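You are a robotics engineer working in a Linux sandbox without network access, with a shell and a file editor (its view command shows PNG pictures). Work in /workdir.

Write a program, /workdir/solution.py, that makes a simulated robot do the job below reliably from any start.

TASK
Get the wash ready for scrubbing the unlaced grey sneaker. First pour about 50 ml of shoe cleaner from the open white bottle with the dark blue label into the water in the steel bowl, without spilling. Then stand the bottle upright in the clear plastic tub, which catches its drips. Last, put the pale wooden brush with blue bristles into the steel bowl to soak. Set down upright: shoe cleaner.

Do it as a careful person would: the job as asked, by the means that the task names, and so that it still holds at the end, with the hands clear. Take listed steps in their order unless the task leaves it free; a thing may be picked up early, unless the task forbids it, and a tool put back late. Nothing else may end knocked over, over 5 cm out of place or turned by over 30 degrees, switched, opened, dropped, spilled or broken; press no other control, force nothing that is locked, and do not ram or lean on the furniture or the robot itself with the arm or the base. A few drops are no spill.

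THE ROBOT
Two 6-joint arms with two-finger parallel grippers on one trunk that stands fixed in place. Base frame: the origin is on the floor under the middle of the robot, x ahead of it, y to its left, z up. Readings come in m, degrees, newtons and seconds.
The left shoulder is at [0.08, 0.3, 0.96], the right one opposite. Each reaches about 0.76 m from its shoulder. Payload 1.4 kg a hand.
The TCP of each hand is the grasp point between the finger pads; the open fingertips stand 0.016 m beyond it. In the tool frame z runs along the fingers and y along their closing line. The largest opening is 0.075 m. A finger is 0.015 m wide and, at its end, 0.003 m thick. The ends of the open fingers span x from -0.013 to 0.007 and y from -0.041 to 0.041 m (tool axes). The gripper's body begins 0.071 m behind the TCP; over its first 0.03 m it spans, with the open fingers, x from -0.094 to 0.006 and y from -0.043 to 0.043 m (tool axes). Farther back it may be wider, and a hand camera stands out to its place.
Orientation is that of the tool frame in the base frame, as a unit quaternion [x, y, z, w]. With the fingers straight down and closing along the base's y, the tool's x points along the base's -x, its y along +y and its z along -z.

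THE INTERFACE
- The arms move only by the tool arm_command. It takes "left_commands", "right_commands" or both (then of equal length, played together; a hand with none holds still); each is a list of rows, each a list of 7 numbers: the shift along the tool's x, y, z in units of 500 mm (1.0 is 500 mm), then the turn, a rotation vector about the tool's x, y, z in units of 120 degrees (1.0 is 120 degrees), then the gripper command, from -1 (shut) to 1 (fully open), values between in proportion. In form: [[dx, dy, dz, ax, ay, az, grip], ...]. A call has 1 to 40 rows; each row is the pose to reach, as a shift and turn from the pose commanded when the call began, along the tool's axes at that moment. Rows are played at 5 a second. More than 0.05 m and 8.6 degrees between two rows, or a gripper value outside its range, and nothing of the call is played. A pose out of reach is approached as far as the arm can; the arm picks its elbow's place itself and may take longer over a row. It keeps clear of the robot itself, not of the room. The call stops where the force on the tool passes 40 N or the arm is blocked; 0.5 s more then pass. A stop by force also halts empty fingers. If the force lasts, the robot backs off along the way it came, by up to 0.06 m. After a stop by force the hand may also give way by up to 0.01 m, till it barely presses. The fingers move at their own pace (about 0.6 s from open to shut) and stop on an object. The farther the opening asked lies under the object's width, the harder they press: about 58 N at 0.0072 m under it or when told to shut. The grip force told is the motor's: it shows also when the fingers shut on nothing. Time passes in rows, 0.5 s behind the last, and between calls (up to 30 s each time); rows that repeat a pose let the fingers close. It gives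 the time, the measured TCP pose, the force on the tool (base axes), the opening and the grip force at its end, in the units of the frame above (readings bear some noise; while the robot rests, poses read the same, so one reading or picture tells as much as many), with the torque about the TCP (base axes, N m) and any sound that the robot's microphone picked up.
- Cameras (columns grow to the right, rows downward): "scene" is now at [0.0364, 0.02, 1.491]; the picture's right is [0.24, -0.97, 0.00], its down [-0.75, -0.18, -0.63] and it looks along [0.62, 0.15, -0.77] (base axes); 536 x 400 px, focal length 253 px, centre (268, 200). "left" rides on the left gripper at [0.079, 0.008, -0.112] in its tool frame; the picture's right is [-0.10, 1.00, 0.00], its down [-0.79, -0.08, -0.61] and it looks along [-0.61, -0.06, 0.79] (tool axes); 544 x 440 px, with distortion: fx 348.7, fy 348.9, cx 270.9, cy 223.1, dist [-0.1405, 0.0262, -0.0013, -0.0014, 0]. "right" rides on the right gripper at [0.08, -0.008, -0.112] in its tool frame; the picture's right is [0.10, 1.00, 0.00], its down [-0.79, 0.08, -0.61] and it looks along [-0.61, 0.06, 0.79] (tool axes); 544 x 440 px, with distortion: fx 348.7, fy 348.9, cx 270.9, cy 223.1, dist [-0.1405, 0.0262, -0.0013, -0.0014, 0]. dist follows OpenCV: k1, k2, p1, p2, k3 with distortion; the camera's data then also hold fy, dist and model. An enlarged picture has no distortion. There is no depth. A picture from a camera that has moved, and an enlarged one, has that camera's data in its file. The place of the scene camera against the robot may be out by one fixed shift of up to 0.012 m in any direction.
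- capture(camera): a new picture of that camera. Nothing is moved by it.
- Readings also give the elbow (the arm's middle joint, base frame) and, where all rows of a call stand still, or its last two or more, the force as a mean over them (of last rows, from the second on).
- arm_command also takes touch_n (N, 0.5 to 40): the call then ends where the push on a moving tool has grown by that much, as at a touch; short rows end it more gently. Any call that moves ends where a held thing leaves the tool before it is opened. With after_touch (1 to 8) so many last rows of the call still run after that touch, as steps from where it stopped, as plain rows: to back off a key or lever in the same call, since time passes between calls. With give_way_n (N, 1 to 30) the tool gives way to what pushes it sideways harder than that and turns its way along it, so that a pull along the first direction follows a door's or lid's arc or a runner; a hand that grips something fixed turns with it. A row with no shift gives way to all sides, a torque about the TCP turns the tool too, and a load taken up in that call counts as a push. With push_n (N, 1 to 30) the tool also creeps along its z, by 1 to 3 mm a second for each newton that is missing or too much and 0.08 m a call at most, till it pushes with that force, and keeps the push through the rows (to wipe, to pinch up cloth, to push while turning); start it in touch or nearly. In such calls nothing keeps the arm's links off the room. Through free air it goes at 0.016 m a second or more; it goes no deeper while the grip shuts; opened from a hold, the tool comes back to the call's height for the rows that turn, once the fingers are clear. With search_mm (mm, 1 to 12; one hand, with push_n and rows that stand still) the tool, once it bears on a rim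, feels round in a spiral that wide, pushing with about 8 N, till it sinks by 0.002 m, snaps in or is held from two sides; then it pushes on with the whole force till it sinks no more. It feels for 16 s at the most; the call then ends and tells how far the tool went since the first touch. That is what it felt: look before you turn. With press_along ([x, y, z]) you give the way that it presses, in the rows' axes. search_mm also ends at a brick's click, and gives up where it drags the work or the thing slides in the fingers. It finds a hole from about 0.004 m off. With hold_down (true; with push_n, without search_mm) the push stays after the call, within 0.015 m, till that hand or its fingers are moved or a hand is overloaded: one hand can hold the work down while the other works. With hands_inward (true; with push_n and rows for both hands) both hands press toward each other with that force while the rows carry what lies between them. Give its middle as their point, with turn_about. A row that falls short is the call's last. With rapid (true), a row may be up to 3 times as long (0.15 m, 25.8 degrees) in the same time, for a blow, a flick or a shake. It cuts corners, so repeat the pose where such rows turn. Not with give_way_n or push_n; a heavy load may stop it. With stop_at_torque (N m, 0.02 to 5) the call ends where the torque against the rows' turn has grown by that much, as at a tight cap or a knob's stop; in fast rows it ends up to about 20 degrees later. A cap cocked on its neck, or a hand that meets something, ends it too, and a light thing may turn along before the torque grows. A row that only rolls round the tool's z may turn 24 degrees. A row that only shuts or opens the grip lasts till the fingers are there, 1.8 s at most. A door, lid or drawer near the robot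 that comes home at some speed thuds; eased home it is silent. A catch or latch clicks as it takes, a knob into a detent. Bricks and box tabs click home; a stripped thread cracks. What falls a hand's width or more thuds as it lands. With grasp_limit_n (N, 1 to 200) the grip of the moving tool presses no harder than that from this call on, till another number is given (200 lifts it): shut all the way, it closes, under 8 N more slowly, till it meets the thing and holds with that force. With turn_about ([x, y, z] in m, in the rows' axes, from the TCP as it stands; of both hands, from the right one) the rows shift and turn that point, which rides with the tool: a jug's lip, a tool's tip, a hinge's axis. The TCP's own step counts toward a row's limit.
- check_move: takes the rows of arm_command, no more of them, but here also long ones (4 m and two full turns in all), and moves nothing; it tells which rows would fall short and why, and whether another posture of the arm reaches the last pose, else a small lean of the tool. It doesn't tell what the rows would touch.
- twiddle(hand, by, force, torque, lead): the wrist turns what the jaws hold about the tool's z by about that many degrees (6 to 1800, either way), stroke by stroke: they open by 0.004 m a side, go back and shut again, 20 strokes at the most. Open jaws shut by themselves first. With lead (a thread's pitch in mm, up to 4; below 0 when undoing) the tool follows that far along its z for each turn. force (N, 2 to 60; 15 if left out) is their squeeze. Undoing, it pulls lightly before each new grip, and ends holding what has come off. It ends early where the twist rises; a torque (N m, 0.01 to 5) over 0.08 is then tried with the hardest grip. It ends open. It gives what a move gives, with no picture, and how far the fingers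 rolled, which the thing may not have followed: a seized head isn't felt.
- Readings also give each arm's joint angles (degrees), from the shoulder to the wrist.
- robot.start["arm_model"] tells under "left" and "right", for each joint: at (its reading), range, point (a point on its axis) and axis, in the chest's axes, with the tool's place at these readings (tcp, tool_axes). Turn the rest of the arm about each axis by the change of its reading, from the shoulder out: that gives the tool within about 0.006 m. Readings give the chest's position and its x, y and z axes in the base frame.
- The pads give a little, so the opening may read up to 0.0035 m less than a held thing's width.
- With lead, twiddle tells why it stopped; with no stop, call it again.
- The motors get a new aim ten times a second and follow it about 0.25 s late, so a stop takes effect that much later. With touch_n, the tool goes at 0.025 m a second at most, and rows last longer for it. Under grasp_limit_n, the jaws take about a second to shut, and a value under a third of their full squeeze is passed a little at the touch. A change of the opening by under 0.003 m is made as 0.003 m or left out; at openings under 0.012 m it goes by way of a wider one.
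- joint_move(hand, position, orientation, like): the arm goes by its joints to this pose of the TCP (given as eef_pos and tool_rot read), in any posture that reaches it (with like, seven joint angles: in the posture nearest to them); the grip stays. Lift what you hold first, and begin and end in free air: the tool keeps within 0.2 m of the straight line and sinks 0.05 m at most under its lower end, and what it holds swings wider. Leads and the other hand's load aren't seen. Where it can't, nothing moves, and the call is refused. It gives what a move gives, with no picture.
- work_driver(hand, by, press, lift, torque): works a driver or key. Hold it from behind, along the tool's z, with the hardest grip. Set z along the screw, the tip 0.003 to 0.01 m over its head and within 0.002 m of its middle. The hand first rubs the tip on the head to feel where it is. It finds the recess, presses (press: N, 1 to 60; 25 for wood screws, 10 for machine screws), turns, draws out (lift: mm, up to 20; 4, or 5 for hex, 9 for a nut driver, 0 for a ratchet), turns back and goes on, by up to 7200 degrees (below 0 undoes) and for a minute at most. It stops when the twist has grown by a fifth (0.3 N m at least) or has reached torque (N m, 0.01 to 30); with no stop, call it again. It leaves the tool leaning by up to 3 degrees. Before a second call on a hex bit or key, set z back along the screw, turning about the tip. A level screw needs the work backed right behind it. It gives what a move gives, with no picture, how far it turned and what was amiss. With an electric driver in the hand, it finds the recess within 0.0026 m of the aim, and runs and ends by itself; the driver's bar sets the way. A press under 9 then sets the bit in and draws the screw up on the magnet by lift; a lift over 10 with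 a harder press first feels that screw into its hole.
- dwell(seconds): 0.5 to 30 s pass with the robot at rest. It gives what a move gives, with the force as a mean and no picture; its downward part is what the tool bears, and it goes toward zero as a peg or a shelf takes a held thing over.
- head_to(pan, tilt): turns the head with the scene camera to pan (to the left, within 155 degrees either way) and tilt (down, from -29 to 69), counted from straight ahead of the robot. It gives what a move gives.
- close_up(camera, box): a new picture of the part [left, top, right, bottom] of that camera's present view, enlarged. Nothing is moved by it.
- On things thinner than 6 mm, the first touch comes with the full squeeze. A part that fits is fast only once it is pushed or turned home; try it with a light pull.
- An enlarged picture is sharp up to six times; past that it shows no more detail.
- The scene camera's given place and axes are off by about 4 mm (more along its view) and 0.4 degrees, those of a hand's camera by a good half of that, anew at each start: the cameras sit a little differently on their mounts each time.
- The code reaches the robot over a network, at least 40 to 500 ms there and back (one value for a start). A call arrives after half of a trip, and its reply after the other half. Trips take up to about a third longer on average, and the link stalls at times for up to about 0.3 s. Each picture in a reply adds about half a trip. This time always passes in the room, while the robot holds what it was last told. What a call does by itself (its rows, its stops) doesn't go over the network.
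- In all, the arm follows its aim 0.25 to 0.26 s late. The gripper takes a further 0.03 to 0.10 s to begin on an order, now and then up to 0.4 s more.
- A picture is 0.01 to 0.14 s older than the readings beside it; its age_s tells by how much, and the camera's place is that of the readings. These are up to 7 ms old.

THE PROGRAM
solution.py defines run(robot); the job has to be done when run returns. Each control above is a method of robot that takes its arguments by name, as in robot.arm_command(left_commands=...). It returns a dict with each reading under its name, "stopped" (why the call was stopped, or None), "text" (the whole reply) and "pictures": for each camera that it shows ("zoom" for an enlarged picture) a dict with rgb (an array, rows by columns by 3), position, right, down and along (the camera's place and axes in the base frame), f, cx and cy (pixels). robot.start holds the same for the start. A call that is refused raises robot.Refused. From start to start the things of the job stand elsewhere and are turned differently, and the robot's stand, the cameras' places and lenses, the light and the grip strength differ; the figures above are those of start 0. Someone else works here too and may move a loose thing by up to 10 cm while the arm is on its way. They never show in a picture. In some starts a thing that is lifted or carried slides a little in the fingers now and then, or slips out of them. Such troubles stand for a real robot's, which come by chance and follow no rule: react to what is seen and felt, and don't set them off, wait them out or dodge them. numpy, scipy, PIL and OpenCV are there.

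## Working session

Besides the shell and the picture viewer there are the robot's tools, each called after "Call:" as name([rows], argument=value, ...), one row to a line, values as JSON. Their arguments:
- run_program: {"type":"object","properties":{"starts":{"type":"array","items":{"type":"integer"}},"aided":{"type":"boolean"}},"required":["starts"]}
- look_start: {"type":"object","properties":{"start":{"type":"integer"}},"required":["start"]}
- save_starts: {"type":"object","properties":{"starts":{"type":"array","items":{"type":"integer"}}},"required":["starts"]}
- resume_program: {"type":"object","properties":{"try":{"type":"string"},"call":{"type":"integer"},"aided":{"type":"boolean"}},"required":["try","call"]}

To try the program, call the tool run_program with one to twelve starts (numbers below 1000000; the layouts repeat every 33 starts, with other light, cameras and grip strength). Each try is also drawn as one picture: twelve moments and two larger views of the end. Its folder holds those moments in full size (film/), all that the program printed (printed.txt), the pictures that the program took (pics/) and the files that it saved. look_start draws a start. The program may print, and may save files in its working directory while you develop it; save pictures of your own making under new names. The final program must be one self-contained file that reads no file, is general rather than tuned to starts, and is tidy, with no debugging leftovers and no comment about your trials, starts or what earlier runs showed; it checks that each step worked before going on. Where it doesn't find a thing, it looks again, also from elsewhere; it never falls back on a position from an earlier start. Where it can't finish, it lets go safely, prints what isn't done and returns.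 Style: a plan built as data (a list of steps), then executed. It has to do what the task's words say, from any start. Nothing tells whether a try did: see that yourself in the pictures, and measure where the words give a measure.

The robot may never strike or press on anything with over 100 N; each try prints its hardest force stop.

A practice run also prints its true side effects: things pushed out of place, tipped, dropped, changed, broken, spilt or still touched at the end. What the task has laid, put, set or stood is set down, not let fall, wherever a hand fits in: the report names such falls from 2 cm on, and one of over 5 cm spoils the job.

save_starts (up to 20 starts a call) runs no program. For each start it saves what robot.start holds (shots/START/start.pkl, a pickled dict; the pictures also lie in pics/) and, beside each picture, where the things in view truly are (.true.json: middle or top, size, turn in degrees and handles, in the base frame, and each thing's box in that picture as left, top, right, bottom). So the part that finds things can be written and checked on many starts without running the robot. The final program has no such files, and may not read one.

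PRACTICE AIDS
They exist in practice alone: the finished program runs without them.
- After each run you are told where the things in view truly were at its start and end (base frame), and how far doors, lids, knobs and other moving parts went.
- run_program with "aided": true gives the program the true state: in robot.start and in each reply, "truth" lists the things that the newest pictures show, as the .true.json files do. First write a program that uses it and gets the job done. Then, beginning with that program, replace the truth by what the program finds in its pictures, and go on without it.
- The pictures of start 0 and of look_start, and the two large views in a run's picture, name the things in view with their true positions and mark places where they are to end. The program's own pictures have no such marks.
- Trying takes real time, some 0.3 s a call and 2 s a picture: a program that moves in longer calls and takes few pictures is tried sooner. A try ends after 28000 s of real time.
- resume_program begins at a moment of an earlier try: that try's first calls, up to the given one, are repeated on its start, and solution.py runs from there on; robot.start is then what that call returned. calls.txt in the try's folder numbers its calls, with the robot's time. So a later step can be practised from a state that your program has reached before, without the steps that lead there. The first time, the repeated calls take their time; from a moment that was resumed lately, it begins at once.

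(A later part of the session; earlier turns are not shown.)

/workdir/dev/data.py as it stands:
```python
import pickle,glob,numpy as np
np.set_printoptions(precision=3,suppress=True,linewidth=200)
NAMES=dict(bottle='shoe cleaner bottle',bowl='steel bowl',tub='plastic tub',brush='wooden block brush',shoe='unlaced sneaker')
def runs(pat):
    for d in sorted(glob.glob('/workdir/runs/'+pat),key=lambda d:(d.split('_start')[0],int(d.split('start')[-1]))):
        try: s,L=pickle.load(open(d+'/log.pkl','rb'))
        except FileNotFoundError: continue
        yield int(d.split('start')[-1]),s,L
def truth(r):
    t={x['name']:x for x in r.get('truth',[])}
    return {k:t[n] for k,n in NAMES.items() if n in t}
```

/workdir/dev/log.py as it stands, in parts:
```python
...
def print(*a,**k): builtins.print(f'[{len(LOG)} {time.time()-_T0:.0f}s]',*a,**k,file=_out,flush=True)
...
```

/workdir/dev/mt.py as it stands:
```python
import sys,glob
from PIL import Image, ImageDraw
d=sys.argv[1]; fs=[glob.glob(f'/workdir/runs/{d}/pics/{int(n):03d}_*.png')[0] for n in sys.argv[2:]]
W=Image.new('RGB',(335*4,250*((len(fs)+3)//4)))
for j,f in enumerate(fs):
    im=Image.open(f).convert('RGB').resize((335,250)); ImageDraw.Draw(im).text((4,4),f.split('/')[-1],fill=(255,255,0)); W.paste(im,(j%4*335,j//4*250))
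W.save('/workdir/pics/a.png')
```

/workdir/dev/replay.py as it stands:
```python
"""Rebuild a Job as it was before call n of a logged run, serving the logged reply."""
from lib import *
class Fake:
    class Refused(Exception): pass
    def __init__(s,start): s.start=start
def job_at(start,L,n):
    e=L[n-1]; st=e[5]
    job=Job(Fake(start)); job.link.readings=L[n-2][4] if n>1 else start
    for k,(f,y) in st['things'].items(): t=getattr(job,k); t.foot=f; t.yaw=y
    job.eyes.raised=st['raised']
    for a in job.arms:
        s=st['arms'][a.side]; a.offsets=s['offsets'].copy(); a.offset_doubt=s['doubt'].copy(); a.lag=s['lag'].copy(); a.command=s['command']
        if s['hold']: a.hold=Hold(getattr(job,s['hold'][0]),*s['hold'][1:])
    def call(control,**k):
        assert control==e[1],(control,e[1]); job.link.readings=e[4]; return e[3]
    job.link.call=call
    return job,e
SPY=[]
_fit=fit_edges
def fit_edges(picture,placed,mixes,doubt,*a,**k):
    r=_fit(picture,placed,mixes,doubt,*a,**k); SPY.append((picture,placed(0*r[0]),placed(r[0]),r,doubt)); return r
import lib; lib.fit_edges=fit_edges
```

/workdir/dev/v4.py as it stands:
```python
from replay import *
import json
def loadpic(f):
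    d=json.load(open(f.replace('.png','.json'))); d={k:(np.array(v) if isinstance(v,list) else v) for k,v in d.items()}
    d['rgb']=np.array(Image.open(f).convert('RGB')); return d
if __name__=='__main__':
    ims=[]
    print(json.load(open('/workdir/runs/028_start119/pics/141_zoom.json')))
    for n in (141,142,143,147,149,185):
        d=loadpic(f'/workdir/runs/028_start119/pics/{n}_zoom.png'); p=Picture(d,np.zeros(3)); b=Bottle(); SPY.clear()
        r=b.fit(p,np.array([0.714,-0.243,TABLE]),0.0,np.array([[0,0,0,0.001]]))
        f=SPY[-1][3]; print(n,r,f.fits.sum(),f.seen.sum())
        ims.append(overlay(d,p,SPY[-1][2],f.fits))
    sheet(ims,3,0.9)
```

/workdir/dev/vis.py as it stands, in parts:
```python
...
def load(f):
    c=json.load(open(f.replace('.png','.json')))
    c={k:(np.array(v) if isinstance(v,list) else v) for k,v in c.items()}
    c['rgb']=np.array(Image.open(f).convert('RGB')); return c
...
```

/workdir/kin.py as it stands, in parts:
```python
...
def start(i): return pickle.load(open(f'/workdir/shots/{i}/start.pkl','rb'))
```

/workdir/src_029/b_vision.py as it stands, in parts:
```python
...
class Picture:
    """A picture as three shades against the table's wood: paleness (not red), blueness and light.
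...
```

View /workdir/pics/b.png

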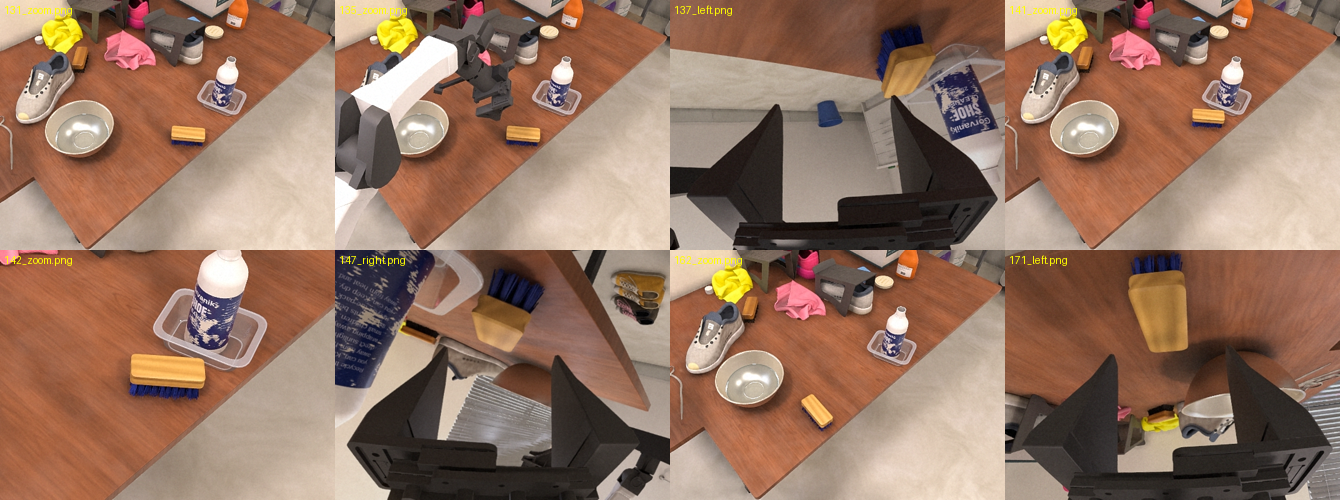

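View /workdir/pics/a.png

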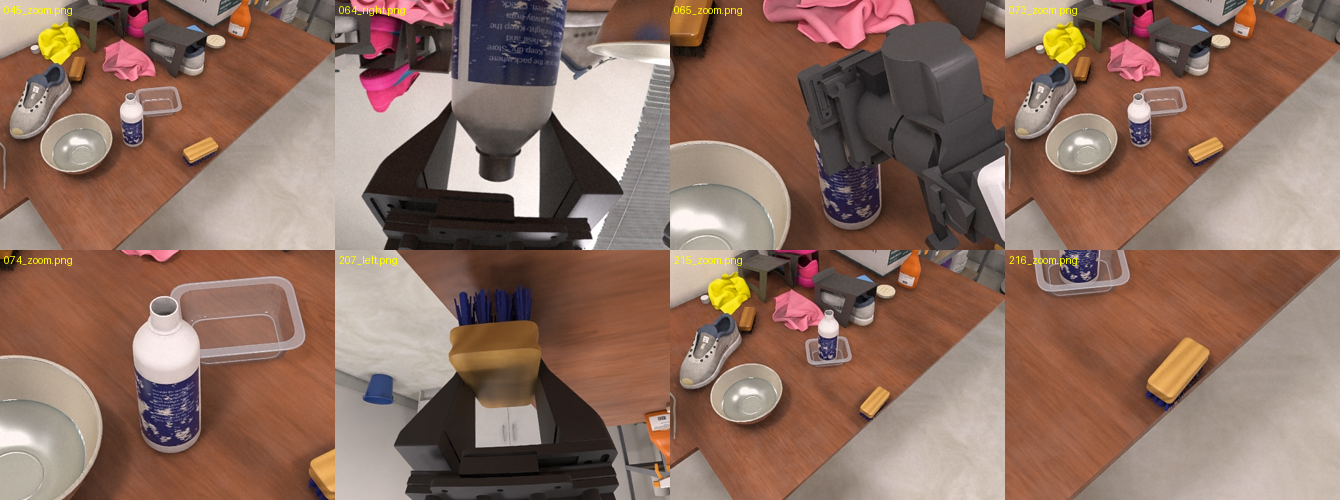

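Call:
run_program(starts=[220,221,222,223,224,226,227,228,230,231,238,243])

```text
start 220: the program ran to its end; ended at 271 s after 144 calls; force stops 0; side effects: none; picture: runs/031_start220/film.png
truly, at the start (base frame, m): shoe cleaner bottle middle [0.627, 0.049, 0.844], turned 26.0 degrees; steel bowl middle [0.488, 0.136, 0.793], turned -50.0 degrees; plastic tub middle [0.716, -0.061, 0.77], turned 44.0 degrees; wooden block brush middle [0.441, -0.104, 0.772], turned -57.0 degrees; shoelace middle [0.43, 0.479, 0.752]; unlaced sneaker middle [0.613, 0.35, 0.814], turned 157.0 degrees; horsehair brush middle [0.791, 0.267, 0.771], turned 1.0 degrees
truly, at the end (base frame, m): shoe cleaner bottle middle [0.716, -0.06, 0.848], turned 6.0 degrees; steel bowl middle [0.488, 0.136, 0.793], turned -50.0 degrees; plastic tub middle [0.716, -0.061, 0.77], turned 44.0 degrees; wooden block brush middle [0.49, 0.132, 0.801], turned -21.0 degrees; shoelace middle [0.43, 0.479, 0.752]; unlaced sneaker middle [0.613, 0.35, 0.814], turned 157.0 degrees
Done: about 49 ml poured, the bottle is in the tub, the brush is in the bowl.

start 221: the program ran to its end; ended at 254 s after 140 calls; force stops 0; side effects: none; picture: runs/031_start221/film.png
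truly, at the start (base frame, m): shoe cleaner bottle middle [0.705, -0.006, 0.844], turned -13.0 degrees; steel bowl middle [0.474, 0.237, 0.793], turned -52.0 degrees; plastic tub middle [0.581, -0.111, 0.77], turned -110.0 degrees; wooden block brush middle [0.407, 0.0, 0.772], turned -130.0 degrees; shoelace middle [0.465, 0.514, 0.752]; unlaced sneaker middle [0.648, 0.385, 0.814], turned 157.0 degrees; horsehair brush middle [0.826, 0.303, 0.771], turned 1.0 degrees
truly, at the end (base frame, m): shoe cleaner bottle middle [0.58, -0.11, 0.848], turned -23.0 degrees; steel bowl middle [0.474, 0.237, 0.793], turned -52.0 degrees; plastic tub middle [0.581, -0.111, 0.77], turned -110.0 degrees; wooden block brush middle [0.474, 0.241, 0.801], turned 172.0 degrees; shoelace middle [0.465, 0.514, 0.752]; unlaced sneaker middle [0.648, 0.385, 0.814], turned 157.0 degrees
Done: about 50 ml poured, the bottle is in the tub, the brush is in the bowl.

start 222: the program ran to its end; ended at 321 s after 163 calls; force stops 0; side effects: none; picture: runs/031_start222/film.png
truly, at the start (base frame, m): shoe cleaner bottle middle [0.7, 0.144, 0.844], turned 74.0 degrees; steel bowl middle [0.494, 0.215, 0.793], turned 123.0 degrees; plastic tub middle [0.598, -0.054, 0.77], turned 38.0 degrees; wooden block brush middle [0.402, -0.019, 0.772], turned 161.0 degrees; shoelace middle [0.465, 0.514, 0.752]; unlaced sneaker middle [0.648, 0.385, 0.814], turned 157.0 degrees; horsehair brush middle [0.826, 0.303, 0.771], turned 1.0 degrees
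truly, at the end (base frame, m): shoe cleaner bottle middle [0.602, -0.053, 0.848], turned 57.0 degrees; steel bowl middle [0.494, 0.215, 0.793], turned 123.0 degrees; plastic tub middle [0.598, -0.054, 0.77], turned 38.0 degrees; wooden block brush middle [0.5, 0.219, 0.801], turned 170.0 degrees; shoelace middle [0.465, 0.514, 0.752]; unlaced sneaker middle [0.648, 0.385, 0.814], turned 157.0 degrees
Trouble while trying to take the brush: the brush is not where it was.
Done: about 51 ml poured, the bottle is in the tub, the brush is in the bowl.

start 223: the program ran to its end; ended at 296 s after 146 calls; force stops 0; side effects: none; picture: runs/031_start223/film.png
truly, at the start (base frame, m): shoe cleaner bottle middle [0.748, 0.03, 0.844], turned -132.0 degrees; steel bowl middle [0.522, 0.181, 0.793], turned 129.0 degrees; plastic tub middle [0.61, -0.151, 0.77], turned 43.0 degrees; wooden block brush middle [0.465, -0.023, 0.772], turned 99.0 degrees; shoelace middle [0.501, 0.479, 0.752]; unlaced sneaker middle [0.684, 0.35, 0.814], turned 157.0 degrees
truly, at the end (base frame, m): shoe cleaner bottle middle [0.612, -0.15, 0.848], turned -152.0 degrees; steel bowl middle [0.522, 0.181, 0.793], turned 129.0 degrees; plastic tub middle [0.61, -0.151, 0.77], turned 43.0 degrees; wooden block brush middle [0.522, 0.185, 0.801], turned 167.0 degrees; shoelace middle [0.501, 0.479, 0.752]; unlaced sneaker middle [0.684, 0.35, 0.814], turned 157.0 degrees
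Done: about 50 ml poured, the bottle is in the tub, the brush is in the bowl.

start 224: the program ran to its end; ended at 383 s after 172 calls; force stops 0; side effects: none; picture: runs/031_start224/film.png
truly, at the start (base frame, m): shoe cleaner bottle middle [0.752, 0.037, 0.844], turned -160.0 degrees; steel bowl middle [0.578, 0.21, 0.793], turned -48.0 degrees; plastic tub middle [0.767, -0.234, 0.77], turned 47.0 degrees; wooden block brush middle [0.577, -0.01, 0.772], turned 58.0 degrees; shoelace middle [0.571, 0.479, 0.752]; unlaced sneaker middle [0.754, 0.35, 0.814], turned 157.0 degrees
truly, at the end (base frame, m): shoe cleaner bottle middle [0.764, -0.234, 0.848], turned 172.0 degrees; steel bowl middle [0.578, 0.21, 0.793], turned -48.0 degrees; plastic tub middle [0.767, -0.234, 0.77], turned 47.0 degrees; wooden block brush middle [0.576, 0.21, 0.801], turned -7.0 degrees; shoelace middle [0.571, 0.479, 0.752]
Trouble while trying to pour the cleaner into the bowl: the right arm was stopped: stopped in row 20 (right hand): the arm was blocked; the commanded pose is now the measured one.
Done: about 49 ml poured, the bottle is in the tub, the brush is in the bowl.

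start 226: the program ran to its end; ended at 289 s after 147 calls; force stops 0; side effects: none; picture: runs/031_start226/film.png
truly, at the start (base frame, m): shoe cleaner bottle middle [0.747, 0.064, 0.844], turned -153.0 degrees; steel bowl middle [0.539, 0.113, 0.793], turned -129.0 degrees; plastic tub middle [0.711, -0.104, 0.77], turned -32.0 degrees; wooden block brush middle [0.434, -0.038, 0.772], turned 176.0 degrees; shoelace middle [0.501, 0.408, 0.752]; unlaced sneaker middle [0.684, 0.279, 0.814], turned 157.0 degrees
truly, at the end (base frame, m): shoe cleaner bottle middle [0.711, -0.105, 0.848], turned -176.0 degrees; steel bowl middle [0.539, 0.113, 0.793], turned -129.0 degrees; plastic tub middle [0.711, -0.104, 0.77], turned -32.0 degrees; wooden block brush middle [0.542, 0.116, 0.801], turned 159.0 degrees; shoelace middle [0.501, 0.408, 0.752]; unlaced sneaker middle [0.684, 0.279, 0.814], turned 157.0 degrees
Done: about 51 ml poured, the bottle is in the tub, the brush is in the bowl.

start 227: the program ran to its end; ended at 291 s after 149 calls; force stops 0; side effects: none; picture: runs/031_start227/film.png
truly, at the start (base frame, m): shoe cleaner bottle middle [0.684, 0.138, 0.844], turned -115.0 degrees; steel bowl middle [0.503, 0.2, 0.793], turned -123.0 degrees; plastic tub middle [0.635, -0.191, 0.77], turned 91.0 degrees; wooden block brush middle [0.412, 0.025, 0.772], turned -13.0 degrees; shoelace middle [0.465, 0.514, 0.752]; unlaced sneaker middle [0.648, 0.385, 0.814], turned 157.0 degrees; horsehair brush middle [0.826, 0.303, 0.771], turned 1.0 degrees
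truly, at the end (base frame, m): shoe cleaner bottle middle [0.636, -0.192, 0.848], turned -154.0 degrees; steel bowl middle [0.503, 0.2, 0.793], turned -123.0 degrees; plastic tub middle [0.635, -0.191, 0.77], turned 91.0 degrees; wooden block brush middle [0.506, 0.2, 0.801], turned -14.0 degrees; shoelace middle [0.465, 0.514, 0.752]; unlaced sneaker middle [0.648, 0.385, 0.814], turned 157.0 degrees
Trouble while trying to bring the bottle within reach: the left arm was stopped: stopped in row 10 (left hand): the held thing left the tool; the commanded pose is now the measured one.
Done: about 50 ml poured, the bottle is in the tub, the brush is in the bowl.

start 228: the program ran to its end; ended at 359 s after 169 calls; force stops 0; side effects: none; picture: runs/031_start228/film.png
truly, at the start (base frame, m): shoe cleaner bottle middle [0.771, -0.065, 0.844], turned -20.0 degrees; steel bowl middle [0.503, 0.132, 0.793], turned -154.0 degrees; plastic tub middle [0.707, -0.322, 0.77], turned -3.0 degrees; wooden block brush middle [0.566, -0.101, 0.772], turned -143.0 degrees; shoelace middle [0.501, 0.408, 0.752]; unlaced sneaker middle [0.684, 0.279, 0.814], turned 157.0 degrees
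truly, at the end (base frame, m): shoe cleaner bottle middle [0.707, -0.323, 0.848], turned -50.0 degrees; steel bowl middle [0.503, 0.132, 0.793], turned -154.0 degrees; plastic tub middle [0.707, -0.322, 0.77], turned -3.0 degrees; wooden block brush middle [0.509, 0.136, 0.801], turned -135.0 degrees; shoelace middle [0.501, 0.408, 0.752]; unlaced sneaker middle [0.684, 0.279, 0.814], turned 157.0 degrees
truly, parts that move: small spray bottle trigger turns from 0 (shut) to 20 (open) degrees: -0 at the start, -0 to -0 on the way, -0 at the end
Trouble while trying to take the bottle: the fingers do not get round the shoe cleaner bottle.
Done: about 49 ml poured, the bottle is in the tub, the brush is in the bowl.

start 230: the program ran to its end; ended at 267 s after 137 calls; force stops 0; side effects: none; picture: runs/031_start230/film.png
truly, at the start (base frame, m): shoe cleaner bottle middle [0.621, 0.089, 0.844], turned -162.0 degrees; steel bowl middle [0.489, 0.218, 0.793], turned 49.0 degrees; plastic tub middle [0.738, -0.203, 0.77], turned 27.0 degrees; wooden block brush middle [0.486, -0.096, 0.772], turned 3.0 degrees; shoelace middle [0.501, 0.479, 0.752]; unlaced sneaker middle [0.684, 0.35, 0.814], turned 157.0 degrees
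truly, at the end (base frame, m): shoe cleaner bottle middle [0.732, -0.202, 0.848], turned 173.0 degrees; steel bowl middle [0.489, 0.218, 0.793], turned 49.0 degrees; plastic tub middle [0.738, -0.203, 0.77], turned 27.0 degrees; wooden block brush middle [0.489, 0.214, 0.801], turned -9.0 degrees; shoelace middle [0.501, 0.479, 0.752]; unlaced sneaker middle [0.684, 0.35, 0.814], turned 157.0 degrees
truly, parts that move: small spray bottle trigger turns from 0 (shut) to 20 (open) degrees: -0 at the start, -0 to -0 on the way, -0 at the end
Done: about 49 ml poured, the bottle is in the tub, the brush is in the bowl.

start 231: the program ran to its end; ended at 501 s after 58 calls; force stops 0; side effects: cleaner is still touched; picture: runs/031_start231/film.png
truly, at the start (base frame, m): shoe cleaner bottle middle [0.728, 0.037, 0.844], turned -22.0 degrees; steel bowl middle [0.573, 0.153, 0.793], turned 46.0 degrees; plastic tub middle [0.709, -0.17, 0.77], turned 20.0 degrees; wooden block brush middle [0.549, -0.031, 0.772], turned 154.0 degrees; shoelace middle [0.501, 0.479, 0.752]; unlaced sneaker middle [0.684, 0.35, 0.814], turned 157.0 degrees
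truly, at the end (base frame, m): shoe cleaner bottle middle [0.656, 0.344, 0.929], turned 10.0 degrees; steel bowl middle [0.573, 0.153, 0.793], turned 46.0 degrees; plastic tub middle [0.709, -0.17, 0.77], turned 20.0 degrees; wooden block brush middle [0.549, -0.031, 0.772], turned 154.0 degrees; unlaced sneaker middle [0.684, 0.35, 0.814], turned 158.0 degrees; horsehair brush middle [0.861, 0.267, 0.771], turned 1.0 degrees; shoelace middle [0.501, 0.479, 0.752]; bottle cap middle [0.99, 0.467, 0.76], turned -45.0 degrees; microfibre cloth middle [0.931, 0.087, 0.762], its own corners [[0.921, 0.001, 0.757], [0.896, 0.14, 0.768], [0.997, 0.185, 0.752], [0.852, 0.133, 0.768]], 44% lying open; microfibre cloth middle [1.041, 0.381, 0.769], its own corners [[0.905, 0.348, 0.753], [0.996, 0.33, 0.781], [1.121, 0.413, 0.796], [1.021, 0.454, 0.753]], 39% lying open
no free place for the shoe cleaner bottle.
Trouble while trying to bring the bottle within reach: there is no free place for the shoe cleaner bottle.
Trouble while trying to bring the bottle within reach: there is no free place for the shoe cleaner bottle.
Trouble while trying to bring the bottle within reach: there is no free place for the shoe cleaner bottle.
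Trouble while trying to bring the bottle within reach: there is no free place for the shoe cleaner bottle.
Trouble while trying to bring the bottle within reach: there is no free place for the shoe cleaner bottle.
Trouble while trying to bring the bottle within reach: there is no free place for the shoe cleaner bottle.
Trouble while trying to bring the bottle within reach: there is no free place for the shoe cleaner bottle.
Trouble while trying to bring the bottle within reach: there is no free place for the shoe cleaner bottle.
Trouble while trying to bring the bottle within reach: there is no free place for the shoe cleaner bottle.
Trouble while trying to bring the bottle within reach: there is no free place for the shoe cleaner bottle.
Trouble while trying to bring the bottle within reach: there is no free place for the shoe cleaner bottle.
Trouble while trying to bring the bottle within reach: there is no free place for the shoe cleaner bottle.
Trouble while trying to bring the bottle within reach: there is no free place for the shoe cleaner bottle.
Trouble while trying to bring the bottle within reach: there is no free place for the shoe cleaner bottle.
Trouble while trying to bring the bottle within reach: there is no free place for the shoe cleaner bottle.
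Trouble while trying to bring the bottle within reach: there is no free place for the shoe cleaner bottle.
Trouble while trying to bring the bottle within reach: there is no free place for the shoe cleaner bottle.
Trouble while trying to bring the bottle within reach: there is no free place for the shoe cleaner bottle.
Trouble while trying to bring the bottle within reach: there is no free place for the shoe cleaner bottle.
Trouble while trying to bring the bottle within reach: there is no free place for the shoe cleaner bottle.
Trouble while letting go: the left arm does not follow.
Not done: bring the bottle within reach; take the bottle; pour the cleaner into the bowl; hold the bottle for the tub; stand the bottle in the tub; bring the brush within reach; take the brush; put the brush into the bowl; leave the bottle standing in the tub.

start 238: the program ran to its end; ended at 358 s after 161 calls; force stops 0; side effects: none; picture: runs/031_start238/film.png
truly, at the start (base frame, m): shoe cleaner bottle middle [0.787, -0.093, 0.844], turned 0.0 degrees; steel bowl middle [0.564, 0.09, 0.793], turned 50.0 degrees; plastic tub middle [0.651, -0.185, 0.77], turned 92.0 degrees; wooden block brush middle [0.44, -0.034, 0.772], turned 86.0 degrees; shoelace middle [0.501, 0.408, 0.752]; unlaced sneaker middle [0.684, 0.279, 0.814], turned 157.0 degrees
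truly, at the end (base frame, m): shoe cleaner bottle middle [0.653, -0.186, 0.848], turned -4.0 degrees; steel bowl middle [0.564, 0.09, 0.793], turned 50.0 degrees; plastic tub middle [0.651, -0.185, 0.77], turned 92.0 degrees; wooden block brush middle [0.566, 0.092, 0.801], turned 156.0 degrees; shoelace middle [0.501, 0.408, 0.752]
Done: about 50 ml poured, the bottle is in the tub, the brush is in the bowl.

start 243: the program ran to its end; ended at 316 s after 151 calls; force stops 0; side effects: none; picture: runs/031_start243/film.png
truly, at the start (base frame, m): shoe cleaner bottle middle [0.805, -0.109, 0.844], turned 140.0 degrees; steel bowl middle [0.524, 0.115, 0.793], turned 62.0 degrees; plastic tub middle [0.73, -0.22, 0.77], turned -49.0 degrees; wooden block brush middle [0.471, -0.144, 0.772], turned 31.0 degrees; shoelace middle [0.501, 0.408, 0.752]; unlaced sneaker middle [0.684, 0.279, 0.814], turned 157.0 degrees
truly, at the end (base frame, m): shoe cleaner bottle middle [0.733, -0.219, 0.848], turned 113.0 degrees; steel bowl middle [0.524, 0.115, 0.793], turned 62.0 degrees; plastic tub middle [0.73, -0.22, 0.77], turned -49.0 degrees; wooden block brush middle [0.529, 0.114, 0.801], turned 42.0 degrees; shoelace middle [0.501, 0.408, 0.752]; unlaced sneaker middle [0.684, 0.279, 0.814], turned 157.0 degrees
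Done: about 51 ml poured, the bottle is in the tub, the brush is in the bowl.
```

```bash
cd /workdir; head -5 runs/031_start231/printed.txt; cat runs/031_start231/calls.txt | tr '\n' ';'; echo; ls runs/031_start231/pics | grep png | tr '\n' ' '
```

```text
Trouble while trying to bring the bottle within reach: there is no free place for the shoe cleaner bottle.
Trouble while trying to bring the bottle within reach: there is no free place for the shoe cleaner bottle.
Trouble while trying to bring the bottle within reach: there is no free place for the shoe cleaner bottle.
Trouble while trying to bring the bottle within reach: there is no free place for the shoe cleaner bottle.
Trouble while trying to bring the bottle within reach: there is no free place for the shoe cleaner bottle.
1 3.2 s arm_command;2 6.6 s arm_command;3 8.1 s head_to;4 8.6 s capture;5 9.2 s close_up;6 10.0 s close_up;7 10.8 s close_up;8 11.5 s close_up;9 12.2 s close_up;10 13.0 s close_up;11 14.0 s close_up;12 14.9 s close_up;13 15.8 s close_up;14 17.1 s close_up;15 18.3 s close_up;16 24.3 s arm_command;17 24.7 s capture;18 29.8 s arm_command;19 30.2 s close_up;20 31.1 s close_up;21 37.1 s arm_command;22 37.6 s capture;23 45.4 s arm_command;24 50.6 s arm_command;25 51.0 s capture;26 58.5 s arm_command;27 65.0 s arm_command;28 65.5 s close_up;29 68.6 s arm_command;30 69.1 s capture;31 74.6 s arm_command;32 75.1 s capture;33 78.9 s arm_command;34 81.5 s arm_command;35 102.3 s close_up;36 122.3 s close_up;37 141.3 s close_up;38 159.3 s close_up;39 177.1 s close_up;40 193.3 s close_up;41 211.5 s close_up;42 229.9 s close_up;43 245.0 s close_up;44 260.4 s close_up;45 273.8 s close_up;46 290.8 s close_up;47 307.7 s close_up;48 321.6 s close_up;49 335.1 s close_up;50 353.9 s close_up;51 368.5 s close_up;52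 383.2 s close_up;53 397.8 s close_up;54 415.1 s close_up;55 430.9 s close_up;56 450.3 s close_up;57 470.3 s close_up;58 500.5 s arm_command;
000_left.png 000_right.png 000_scene.png 005_scene.png 006_zoom.png 007_zoom.png 008_zoom.png 009_zoom.png 010_zoom.png 011_zoom.png 012_zoom.png 014_zoom.png 015_zoom.png 016_zoom.png 017_zoom.png 020_left.png 023_zoom.png 024_zoom.png 027_right.png 032_left.png 037_zoom.png 039_left.png 042_left.png 046_zoom.png 048_zoom.png 050_zoom.png 052_zoom.png 054_zoom.png 056_zoom.png 058_zoom.png 060_zoom.png 062_zoom.png 064_zoom.png 066_zoom.png 067_zoom.png 069_zoom.png 071_zoom.png 072_zoom.png 074_zoom.png 076_zoom.png 077_zoom.png 079_zoom.png 080_zoom.png 082_zoom.png 083_zoom.png 085_zoom.png 
```

View /workdir/runs/031_start231/film.png

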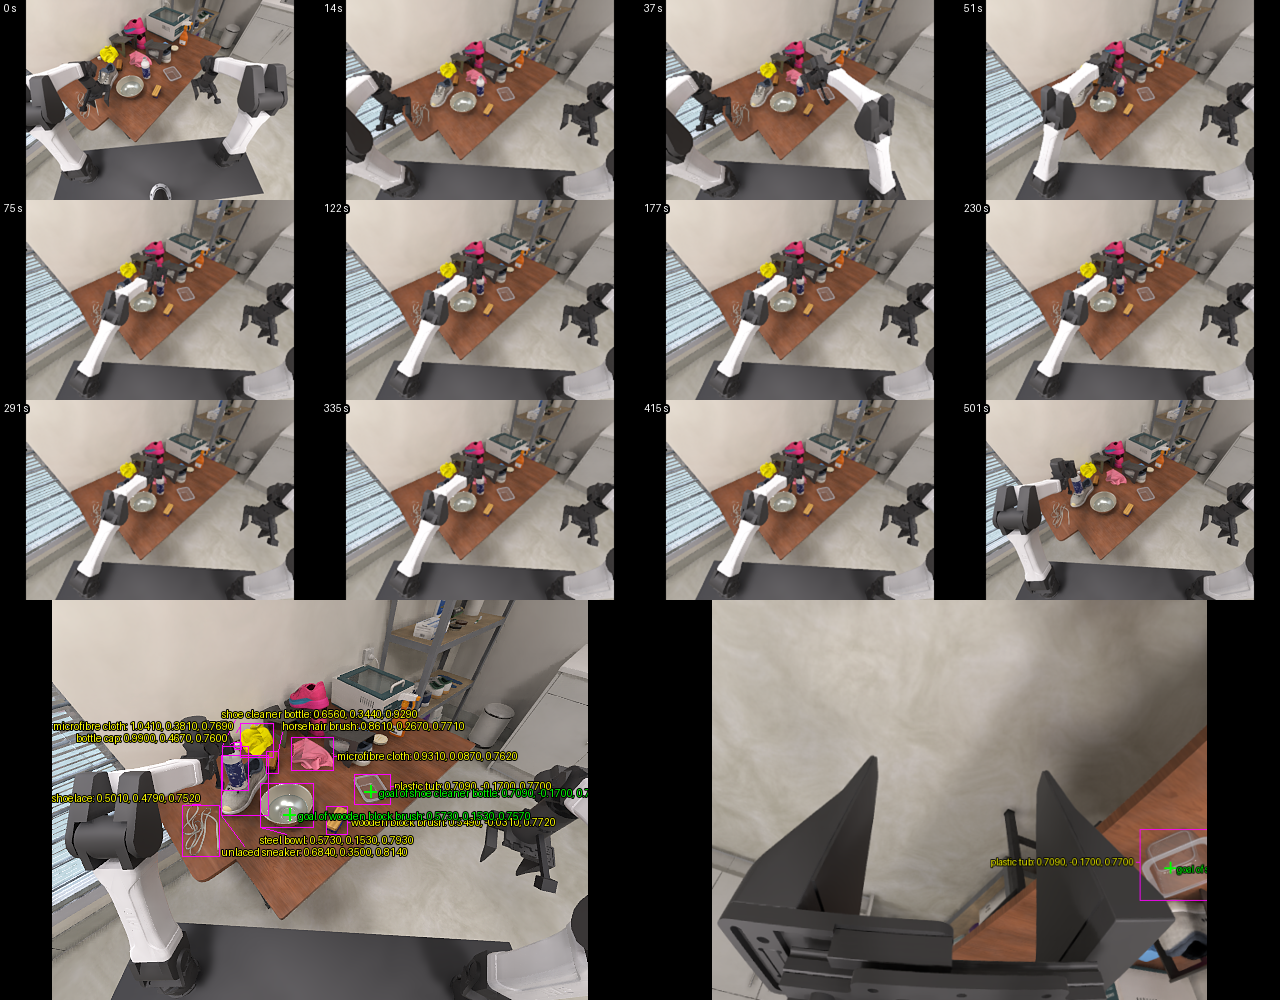

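```bash
cd /workdir; python dev/mt.py 031_start231 6 7 8 9 10 11 12 14 15 16 17 23
```

```text
(no output)
```

View /workdir/pics/a.png

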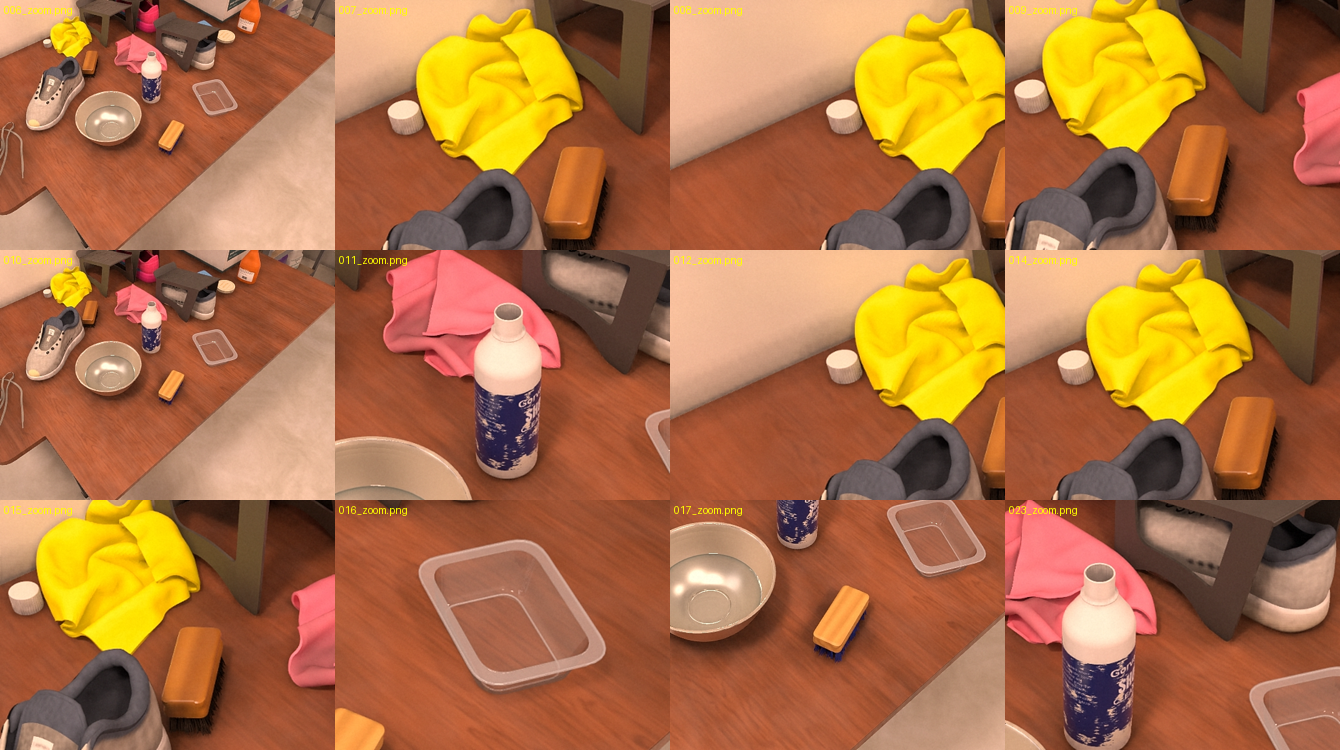

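```bash
cd /workdir/dev; ls ../shots | wc -l; cat > c1.py <<'EOF'
from v4 import *
d=loadpic('/workdir/runs/031_start231/pics/010_zoom.png'); p=Picture(d,np.zeros(3))
L=np.log(cv2.GaussianBlur(np.float32(d['rgb']),(0,0),0.8)+8); raw=np.dstack([L[...,0]-L[...,1],L[...,1]-L[...,2],L[...,1]])
print('table',np.median(raw[280:330,150:230].reshape(-1,3),0),'floor',np.median(raw[300:380,400:500].reshape(-1,3),0),'reference',(raw*[-1,-1,1]-p.shades)[0,0]*[-1,-1,1])
import glob
for f in sorted(glob.glob('/workdir/runs/0[23]*_start*/pics/006_zoom.png')):
    if not f.split('/')[3][:3] in('021','025','028','030','031'): continue
    d=loadpic(f); L=np.log(cv2.GaussianBlur(np.float32(d['rgb']),(0,0),0.8)+8); raw=np.dstack([L[...,0]-L[...,1],L[...,1]-L[...,2],L[...,1]])
    print(f.split('/')[3],np.median(raw[200:330,100:300].reshape(-1,3),0).round(2),np.median(raw[330:390,440:520].reshape(-1,3),0).round(2),end=' | ')
EOF
python c1.py
```

```text
40
table [0.601 0.403 4.635] floor [0.227 0.178 5.257] reference [0.352 0.247 4.687]
021_start10 [0.41 0.27 4.6 ] [0.04 0.05 5.27] | 021_start11 [0.39 0.25 4.65] [0.03 0.06 5.3 ] | 021_start13 [0.43 0.3  4.52] [0.05 0.07 5.21] | 021_start15 [0.46 0.34 4.51] [0.08 0.11 5.17] | 021_start17 [0.42 0.27 4.53] [0.05 0.06 5.24] | 021_start18 [0.41 0.26 4.75] [0.04 0.04 5.42] | 021_start2 [0.39 0.29 4.78] [0.03 0.07 5.41] | 021_start22 [0.4  0.25 4.63] [0.03 0.04 5.33] | 021_start26 [0.38 0.26 4.67] [0.01 0.04 5.32] | 021_start3 [0.44 0.29 4.51] [0.07 0.08 5.2 ] | 021_start31 [0.33 0.21 4.63] [-0.04 -0.01  5.29] | 021_start6 [0.44 0.34 4.58] [0.07 0.12 5.25] | 025_start16 [0.41 0.25 4.49] [0.05 0.03 5.15] | 025_start19 [0.37 0.22 4.79] [0.01 0.01 5.41] | 025_start21 [0.41 0.31 4.44] [0.04 0.1  5.14] | 025_start23 [0.42 0.3  4.57] [0.06 0.09 5.27] |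 025_start24 [0.38 0.28 4.66] [0.01 0.06 5.36] | 025_start25 [0.45 0.32 4.54] [0.08 0.1  5.22] | 025_start26 [0.38 0.26 4.67] [0.01 0.04 5.32] | 025_start28 [0.42 0.32 4.61] [0.05 0.1  5.27] | 025_start29 [0.4  0.28 4.51] [0.03 0.06 5.22] | 025_start3 [0.44 0.29 4.51] [0.07 0.08 5.2 ] | 025_start30 [0.39 0.25 4.67] [0.03 0.04 5.34] | 025_start32 [0.43 0.29 4.63] [0.06 0.07 5.34] | 028_start100 [0.4  0.26 4.63] [0.03 0.04 5.26] | 028_start103 [0.39 0.26 4.64] [0.02 0.03 5.28] | 028_start104 [0.42 0.28 4.57] [0.04 0.06 5.26] | 028_start106 [0.38 0.24 4.63] [0.01 0.01 5.25] | 028_start107 [0.4  0.26 4.67] [0.03 0.04 5.35] | 028_start108 [0.43 0.3  4.56] [0.06 0.08 5.25] | 028_start111 [0.39 0.26 4.58] [0.02 0.04 5.26] | 028_start113 [0.42 0.32 4.55] [0.05 0.09 5.24] | 028_start119 [0.43 0.32 4.71] [0.07 0.1  5.35] | 028_start126 [0.38 0.24 4.59] [0.01 0.03 5.27] | 028_start130 [0.35 0.25 4.55] [-0.03  0.02  5.2 ] | 028_start99 [0.36 0.22 4.72] [-0.    0.    5.34] | 030_start200 [0.37 0.23 4.52] [0.   0.02 5.18] | 030_start201 [0.39 0.25 4.46] [0.02 0.03 5.16] | 030_start204 [0.46 0.32 4.74] [0.09 0.1  5.39] | 030_start208 [0.38 0.26 4.61] [0.02 0.04 5.27] | 030_start209 [0.38 0.23 4.57] [0.02 0.02 5.22] | 030_start211 [0.44 0.28 4.61] [0.07 0.05 5.31] | 030_start213 [0.36 0.23 4.66] [-0.01  0.01  5.29] | 030_start214 [0.39 0.28 4.71] [0.03 0.07 5.39] | 030_start215 [0.37 0.22 4.75] [0.01 0.   5.41] | 030_start216 [0.42 0.28 4.55] [0.04 0.05 5.23] | 030_start217 [0.38 0.28 4.54] [0.   0.06 5.23] | 030_start219 [0.45 0.35 4.69] [0.08 0.13 5.37] | 031_start220 [0.34 0.21 4.67] [-0.02  0.    5.34] | 031_start221 [0.34 0.24 4.69] [-0.03  0.02  5.4 ] | 031_start222 [0.37 0.23 4.53] [0.01 0.02 5.22] | 031_start223 [0.35 0.22 4.48] [-0.02  0.    5.13] | 031_start224 [0.44 0.33 4.62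] [0.07 0.11 5.25] | 031_start226 [0.44 0.31 4.59] [0.07 0.1  5.25] | 031_start227 [0.37 0.2  4.66] [ 0.   -0.01  5.33] | 031_start228 [0.36 0.25 4.62] [-0.01  0.04  5.27] | 031_start230 [0.4  0.29 4.7 ] [0.04 0.08 5.35] | 031_start231 [0.6  0.41 4.62] [0.23 0.18 5.28] | 031_start238 [0.4  0.27 4.66] [0.03 0.04 5.32] | 031_start243 [0.42 0.26 4.72] [0.06 0.05 5.37] | 
```

Call:
save_starts(starts=[1000,1001,1002,1003,1004,1005,1006,1007,1008,1009,1010,1011,1012,1013,1014,1015,1016,1017,1018,231])

```text
shots/1000: start.pkl, pics/000_scene.true.json, pics/000_right.true.json, pics/000_left.true.json
shots/1001: start.pkl, pics/000_scene.true.json, pics/000_right.true.json, pics/000_left.true.json
shots/1002: start.pkl, pics/000_scene.true.json, pics/000_right.true.json, pics/000_left.true.json
shots/1003: start.pkl, pics/000_scene.true.json, pics/000_right.true.json, pics/000_left.true.json
shots/1004: start.pkl, pics/000_scene.true.json, pics/000_right.true.json, pics/000_left.true.json
shots/1005: start.pkl, pics/000_scene.true.json, pics/000_right.true.json, pics/000_left.true.json
shots/1006: start.pkl, pics/000_scene.true.json, pics/000_right.true.json, pics/000_left.true.json
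shots/1007: start.pkl, pics/000_scene.true.json, pics/000_right.true.json, pics/000_left.true.json
shots/1008: start.pkl, pics/000_scene.true.json, pics/000_right.true.json, pics/000_left.true.json
shots/1009: start.pkl, pics/000_scene.true.json, pics/000_right.true.json, pics/000_left.true.json
shots/1010: start.pkl, pics/000_scene.true.json, pics/000_right.true.json, pics/000_left.true.json
shots/1011: start.pkl, pics/000_scene.true.json, pics/000_right.true.json, pics/000_left.true.json
shots/1012: start.pkl, pics/000_scene.true.json, pics/000_right.true.json, pics/000_left.true.json
shots/1013: start.pkl, pics/000_scene.true.json, pics/000_right.true.json, pics/000_left.true.json
shots/1014: start.pkl, pics/000_scene.true.json, pics/000_right.true.json, pics/000_left.true.json
shots/1015: start.pkl, pics/000_scene.true.json, pics/000_right.true.json, pics/000_left.true.json
shots/1016: start.pkl, pics/000_scene.true.json, pics/000_right.true.json, pics/000_left.true.json
shots/1017: start.pkl, pics/000_scene.true.json, pics/000_right.true.json, pics/000_left.true.json
shots/1018: start.pkl, pics/000_scene.true.json, pics/000_right.true.json, pics/000_left.true.json
shots/231: start.pkl, pics/000_scene.true.json, pics/000_right.true.json, pics/000_left.true.json
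```

```bash
cd /workdir/dev; diff -q ../solution.py ../runs/031_start231/solution.py; cat > c2.py <<'EOF'
from lib import *
import os
def raw(d):
    L=np.log(cv2.GaussianBlur(np.float32(d['rgb']),(0,0),0.8)+8); return np.dstack([L[...,0]-L[...,1],L[...,1]-L[...,2],L[...,1]])
def woodof(d):
    r=raw(d).reshape(-1,3); top=np.percentile(r[:,0],97); m=(r[:,0]>top-0.15)&(r[:,0]<top+0.02)
    return np.median(r[m],0),m.mean()
if __name__=='__main__':
  for n in sorted(map(int,os.listdir('/workdir/shots'))):
    if n<int(sys.argv[1]): continue
    s=pickle.load(open(f'/workdir/shots/{n}/start.pkl','rb'))
    print(n,*[f"{c} {woodof(s['pictures'][c])[0].round(2)} {woodof(s['pictures'][c])[1]:.2f}" for c in('scene','left','right')])
EOF
python c2.py 100
```

```text
231 scene [0.61 0.41 4.53] 0.11 left [0.42 0.28 4.75] 0.59 right [0.42 0.3  4.39] 0.13
1000 scene [0.41 0.27 4.6 ] 0.08 left [0.43 0.27 4.64] 0.50 right [0.43 0.3  4.58] 0.14
1001 scene [0.39 0.28 4.52] 0.09 left [0.39 0.27 4.6 ] 0.46 right [0.42 0.29 4.63] 0.18
1002 scene [0.4  0.31 4.32] 0.09 left [0.38 0.27 4.51] 0.48 right [0.36 0.28 4.52] 0.19
1003 scene [0.44 0.27 4.45] 0.13 left [0.39 0.24 4.61] 0.48 right [0.35 0.22 4.55] 0.12
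1004 scene [0.44 0.32 4.4 ] 0.12 left [0.42 0.32 4.64] 0.54 right [0.43 0.34 4.45] 0.15
1005 scene [0.42 0.25 4.5 ] 0.14 left [0.4  0.23 4.61] 0.55 right [0.4  0.23 4.52] 0.14
1006 scene [0.46 0.33 4.46] 0.15 left [0.42 0.32 4.56] 0.52 right [0.46 0.34 4.45] 0.19
1007 scene [0.41 0.31 4.33] 0.09 left [0.42 0.28 4.42] 0.52 right [0.45 0.32 4.31] 0.13
1008 scene [0.4  0.27 4.3 ] 0.10 left [0.36 0.18 4.59] 0.57 right [0.36 0.24 4.54] 0.14
1009 scene [0.38 0.25 4.48] 0.08 left [0.4  0.26 4.61] 0.58 right [0.39 0.25 4.65] 0.12
1010 scene [0.38 0.23 4.54] 0.10 left [0.35 0.2  4.64] 0.48 right [0.32 0.2  4.49] 0.20
1011 scene [0.43 0.33 4.78] 0.13 left [0.44 0.32 4.64] 0.42 right [0.4  0.33 4.5 ] 0.20
1012 scene [0.4  0.29 4.53] 0.12 left [0.5  0.31 4.46] 0.53 right [0.45 0.3  4.29] 0.18
1013 scene [0.38 0.26 4.23] 0.11 left [0.41 0.27 4.48] 0.46 right [0.41 0.3  4.53] 0.15
1014 scene [0.37 0.26 4.41] 0.11 left [0.36 0.23 4.55] 0.51 right [0.36 0.23 4.47] 0.13
1015 scene [0.43 0.3  4.38] 0.08 left [0.42 0.28 4.55] 0.53 right [0.4 0.3 4.5] 0.13
1016 scene [0.45 0.31 4.37] 0.09 left [0.42 0.27 4.5 ] 0.45 right [0.42 0.29 4.46] 0.08
1017 scene [0.45 0.33 4.45] 0.10 left [0.42 0.3  4.51] 0.45 right [0.44 0.34 4.44] 0.14
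1018 scene [0.42 0.3  4.49] 0.09 left [0.39 0.26 4.39] 0.49 right [0.41 0.28 4.34] 0.22
```

Call:
save_starts(starts=[1019,1020,1021,1022,1023,1024,1025,1026,1027,1028,1029,1030,1031,1032,1033,1034,1035,1036,1037,1038])

```text
shots/1019: start.pkl, pics/000_scene.true.json, pics/000_right.true.json, pics/000_left.true.json
shots/1020: start.pkl, pics/000_scene.true.json, pics/000_right.true.json, pics/000_left.true.json
shots/1021: start.pkl, pics/000_scene.true.json, pics/000_right.true.json, pics/000_left.true.json
shots/1022: start.pkl, pics/000_scene.true.json, pics/000_right.true.json, pics/000_left.true.json
shots/1023: start.pkl, pics/000_scene.true.json, pics/000_right.true.json, pics/000_left.true.json
shots/1024: start.pkl, pics/000_scene.true.json, pics/000_right.true.json, pics/000_left.true.json
shots/1025: start.pkl, pics/000_scene.true.json, pics/000_right.true.json, pics/000_left.true.json
shots/1026: start.pkl, pics/000_scene.true.json, pics/000_right.true.json, pics/000_left.true.json
shots/1027: start.pkl, pics/000_scene.true.json, pics/000_right.true.json, pics/000_left.true.json
shots/1028: start.pkl, pics/000_scene.true.json, pics/000_right.true.json, pics/000_left.true.json
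shots/1029: start.pkl, pics/000_scene.true.json, pics/000_right.true.json, pics/000_left.true.json
shots/1030: start.pkl, pics/000_scene.true.json, pics/000_right.true.json, pics/000_left.true.json
shots/1031: start.pkl, pics/000_scene.true.json, pics/000_right.true.json, pics/000_left.true.json
shots/1032: start.pkl, pics/000_scene.true.json, pics/000_right.true.json, pics/000_left.true.json
shots/1033: start.pkl, pics/000_scene.true.json, pics/000_right.true.json, pics/000_left.true.json
shots/1034: start.pkl, pics/000_scene.true.json, pics/000_right.true.json, pics/000_left.true.json
shots/1035: start.pkl, pics/000_scene.true.json, pics/000_right.true.json, pics/000_left.true.json
shots/1036: start.pkl, pics/000_scene.true.json, pics/000_right.true.json, pics/000_left.true.json
shots/1037: start.pkl, pics/000_scene.true.json, pics/000_right.true.json, pics/000_left.true.json
shots/1038: start.pkl, pics/000_scene.true.json, pics/000_right.true.json, pics/000_left.true.json
```

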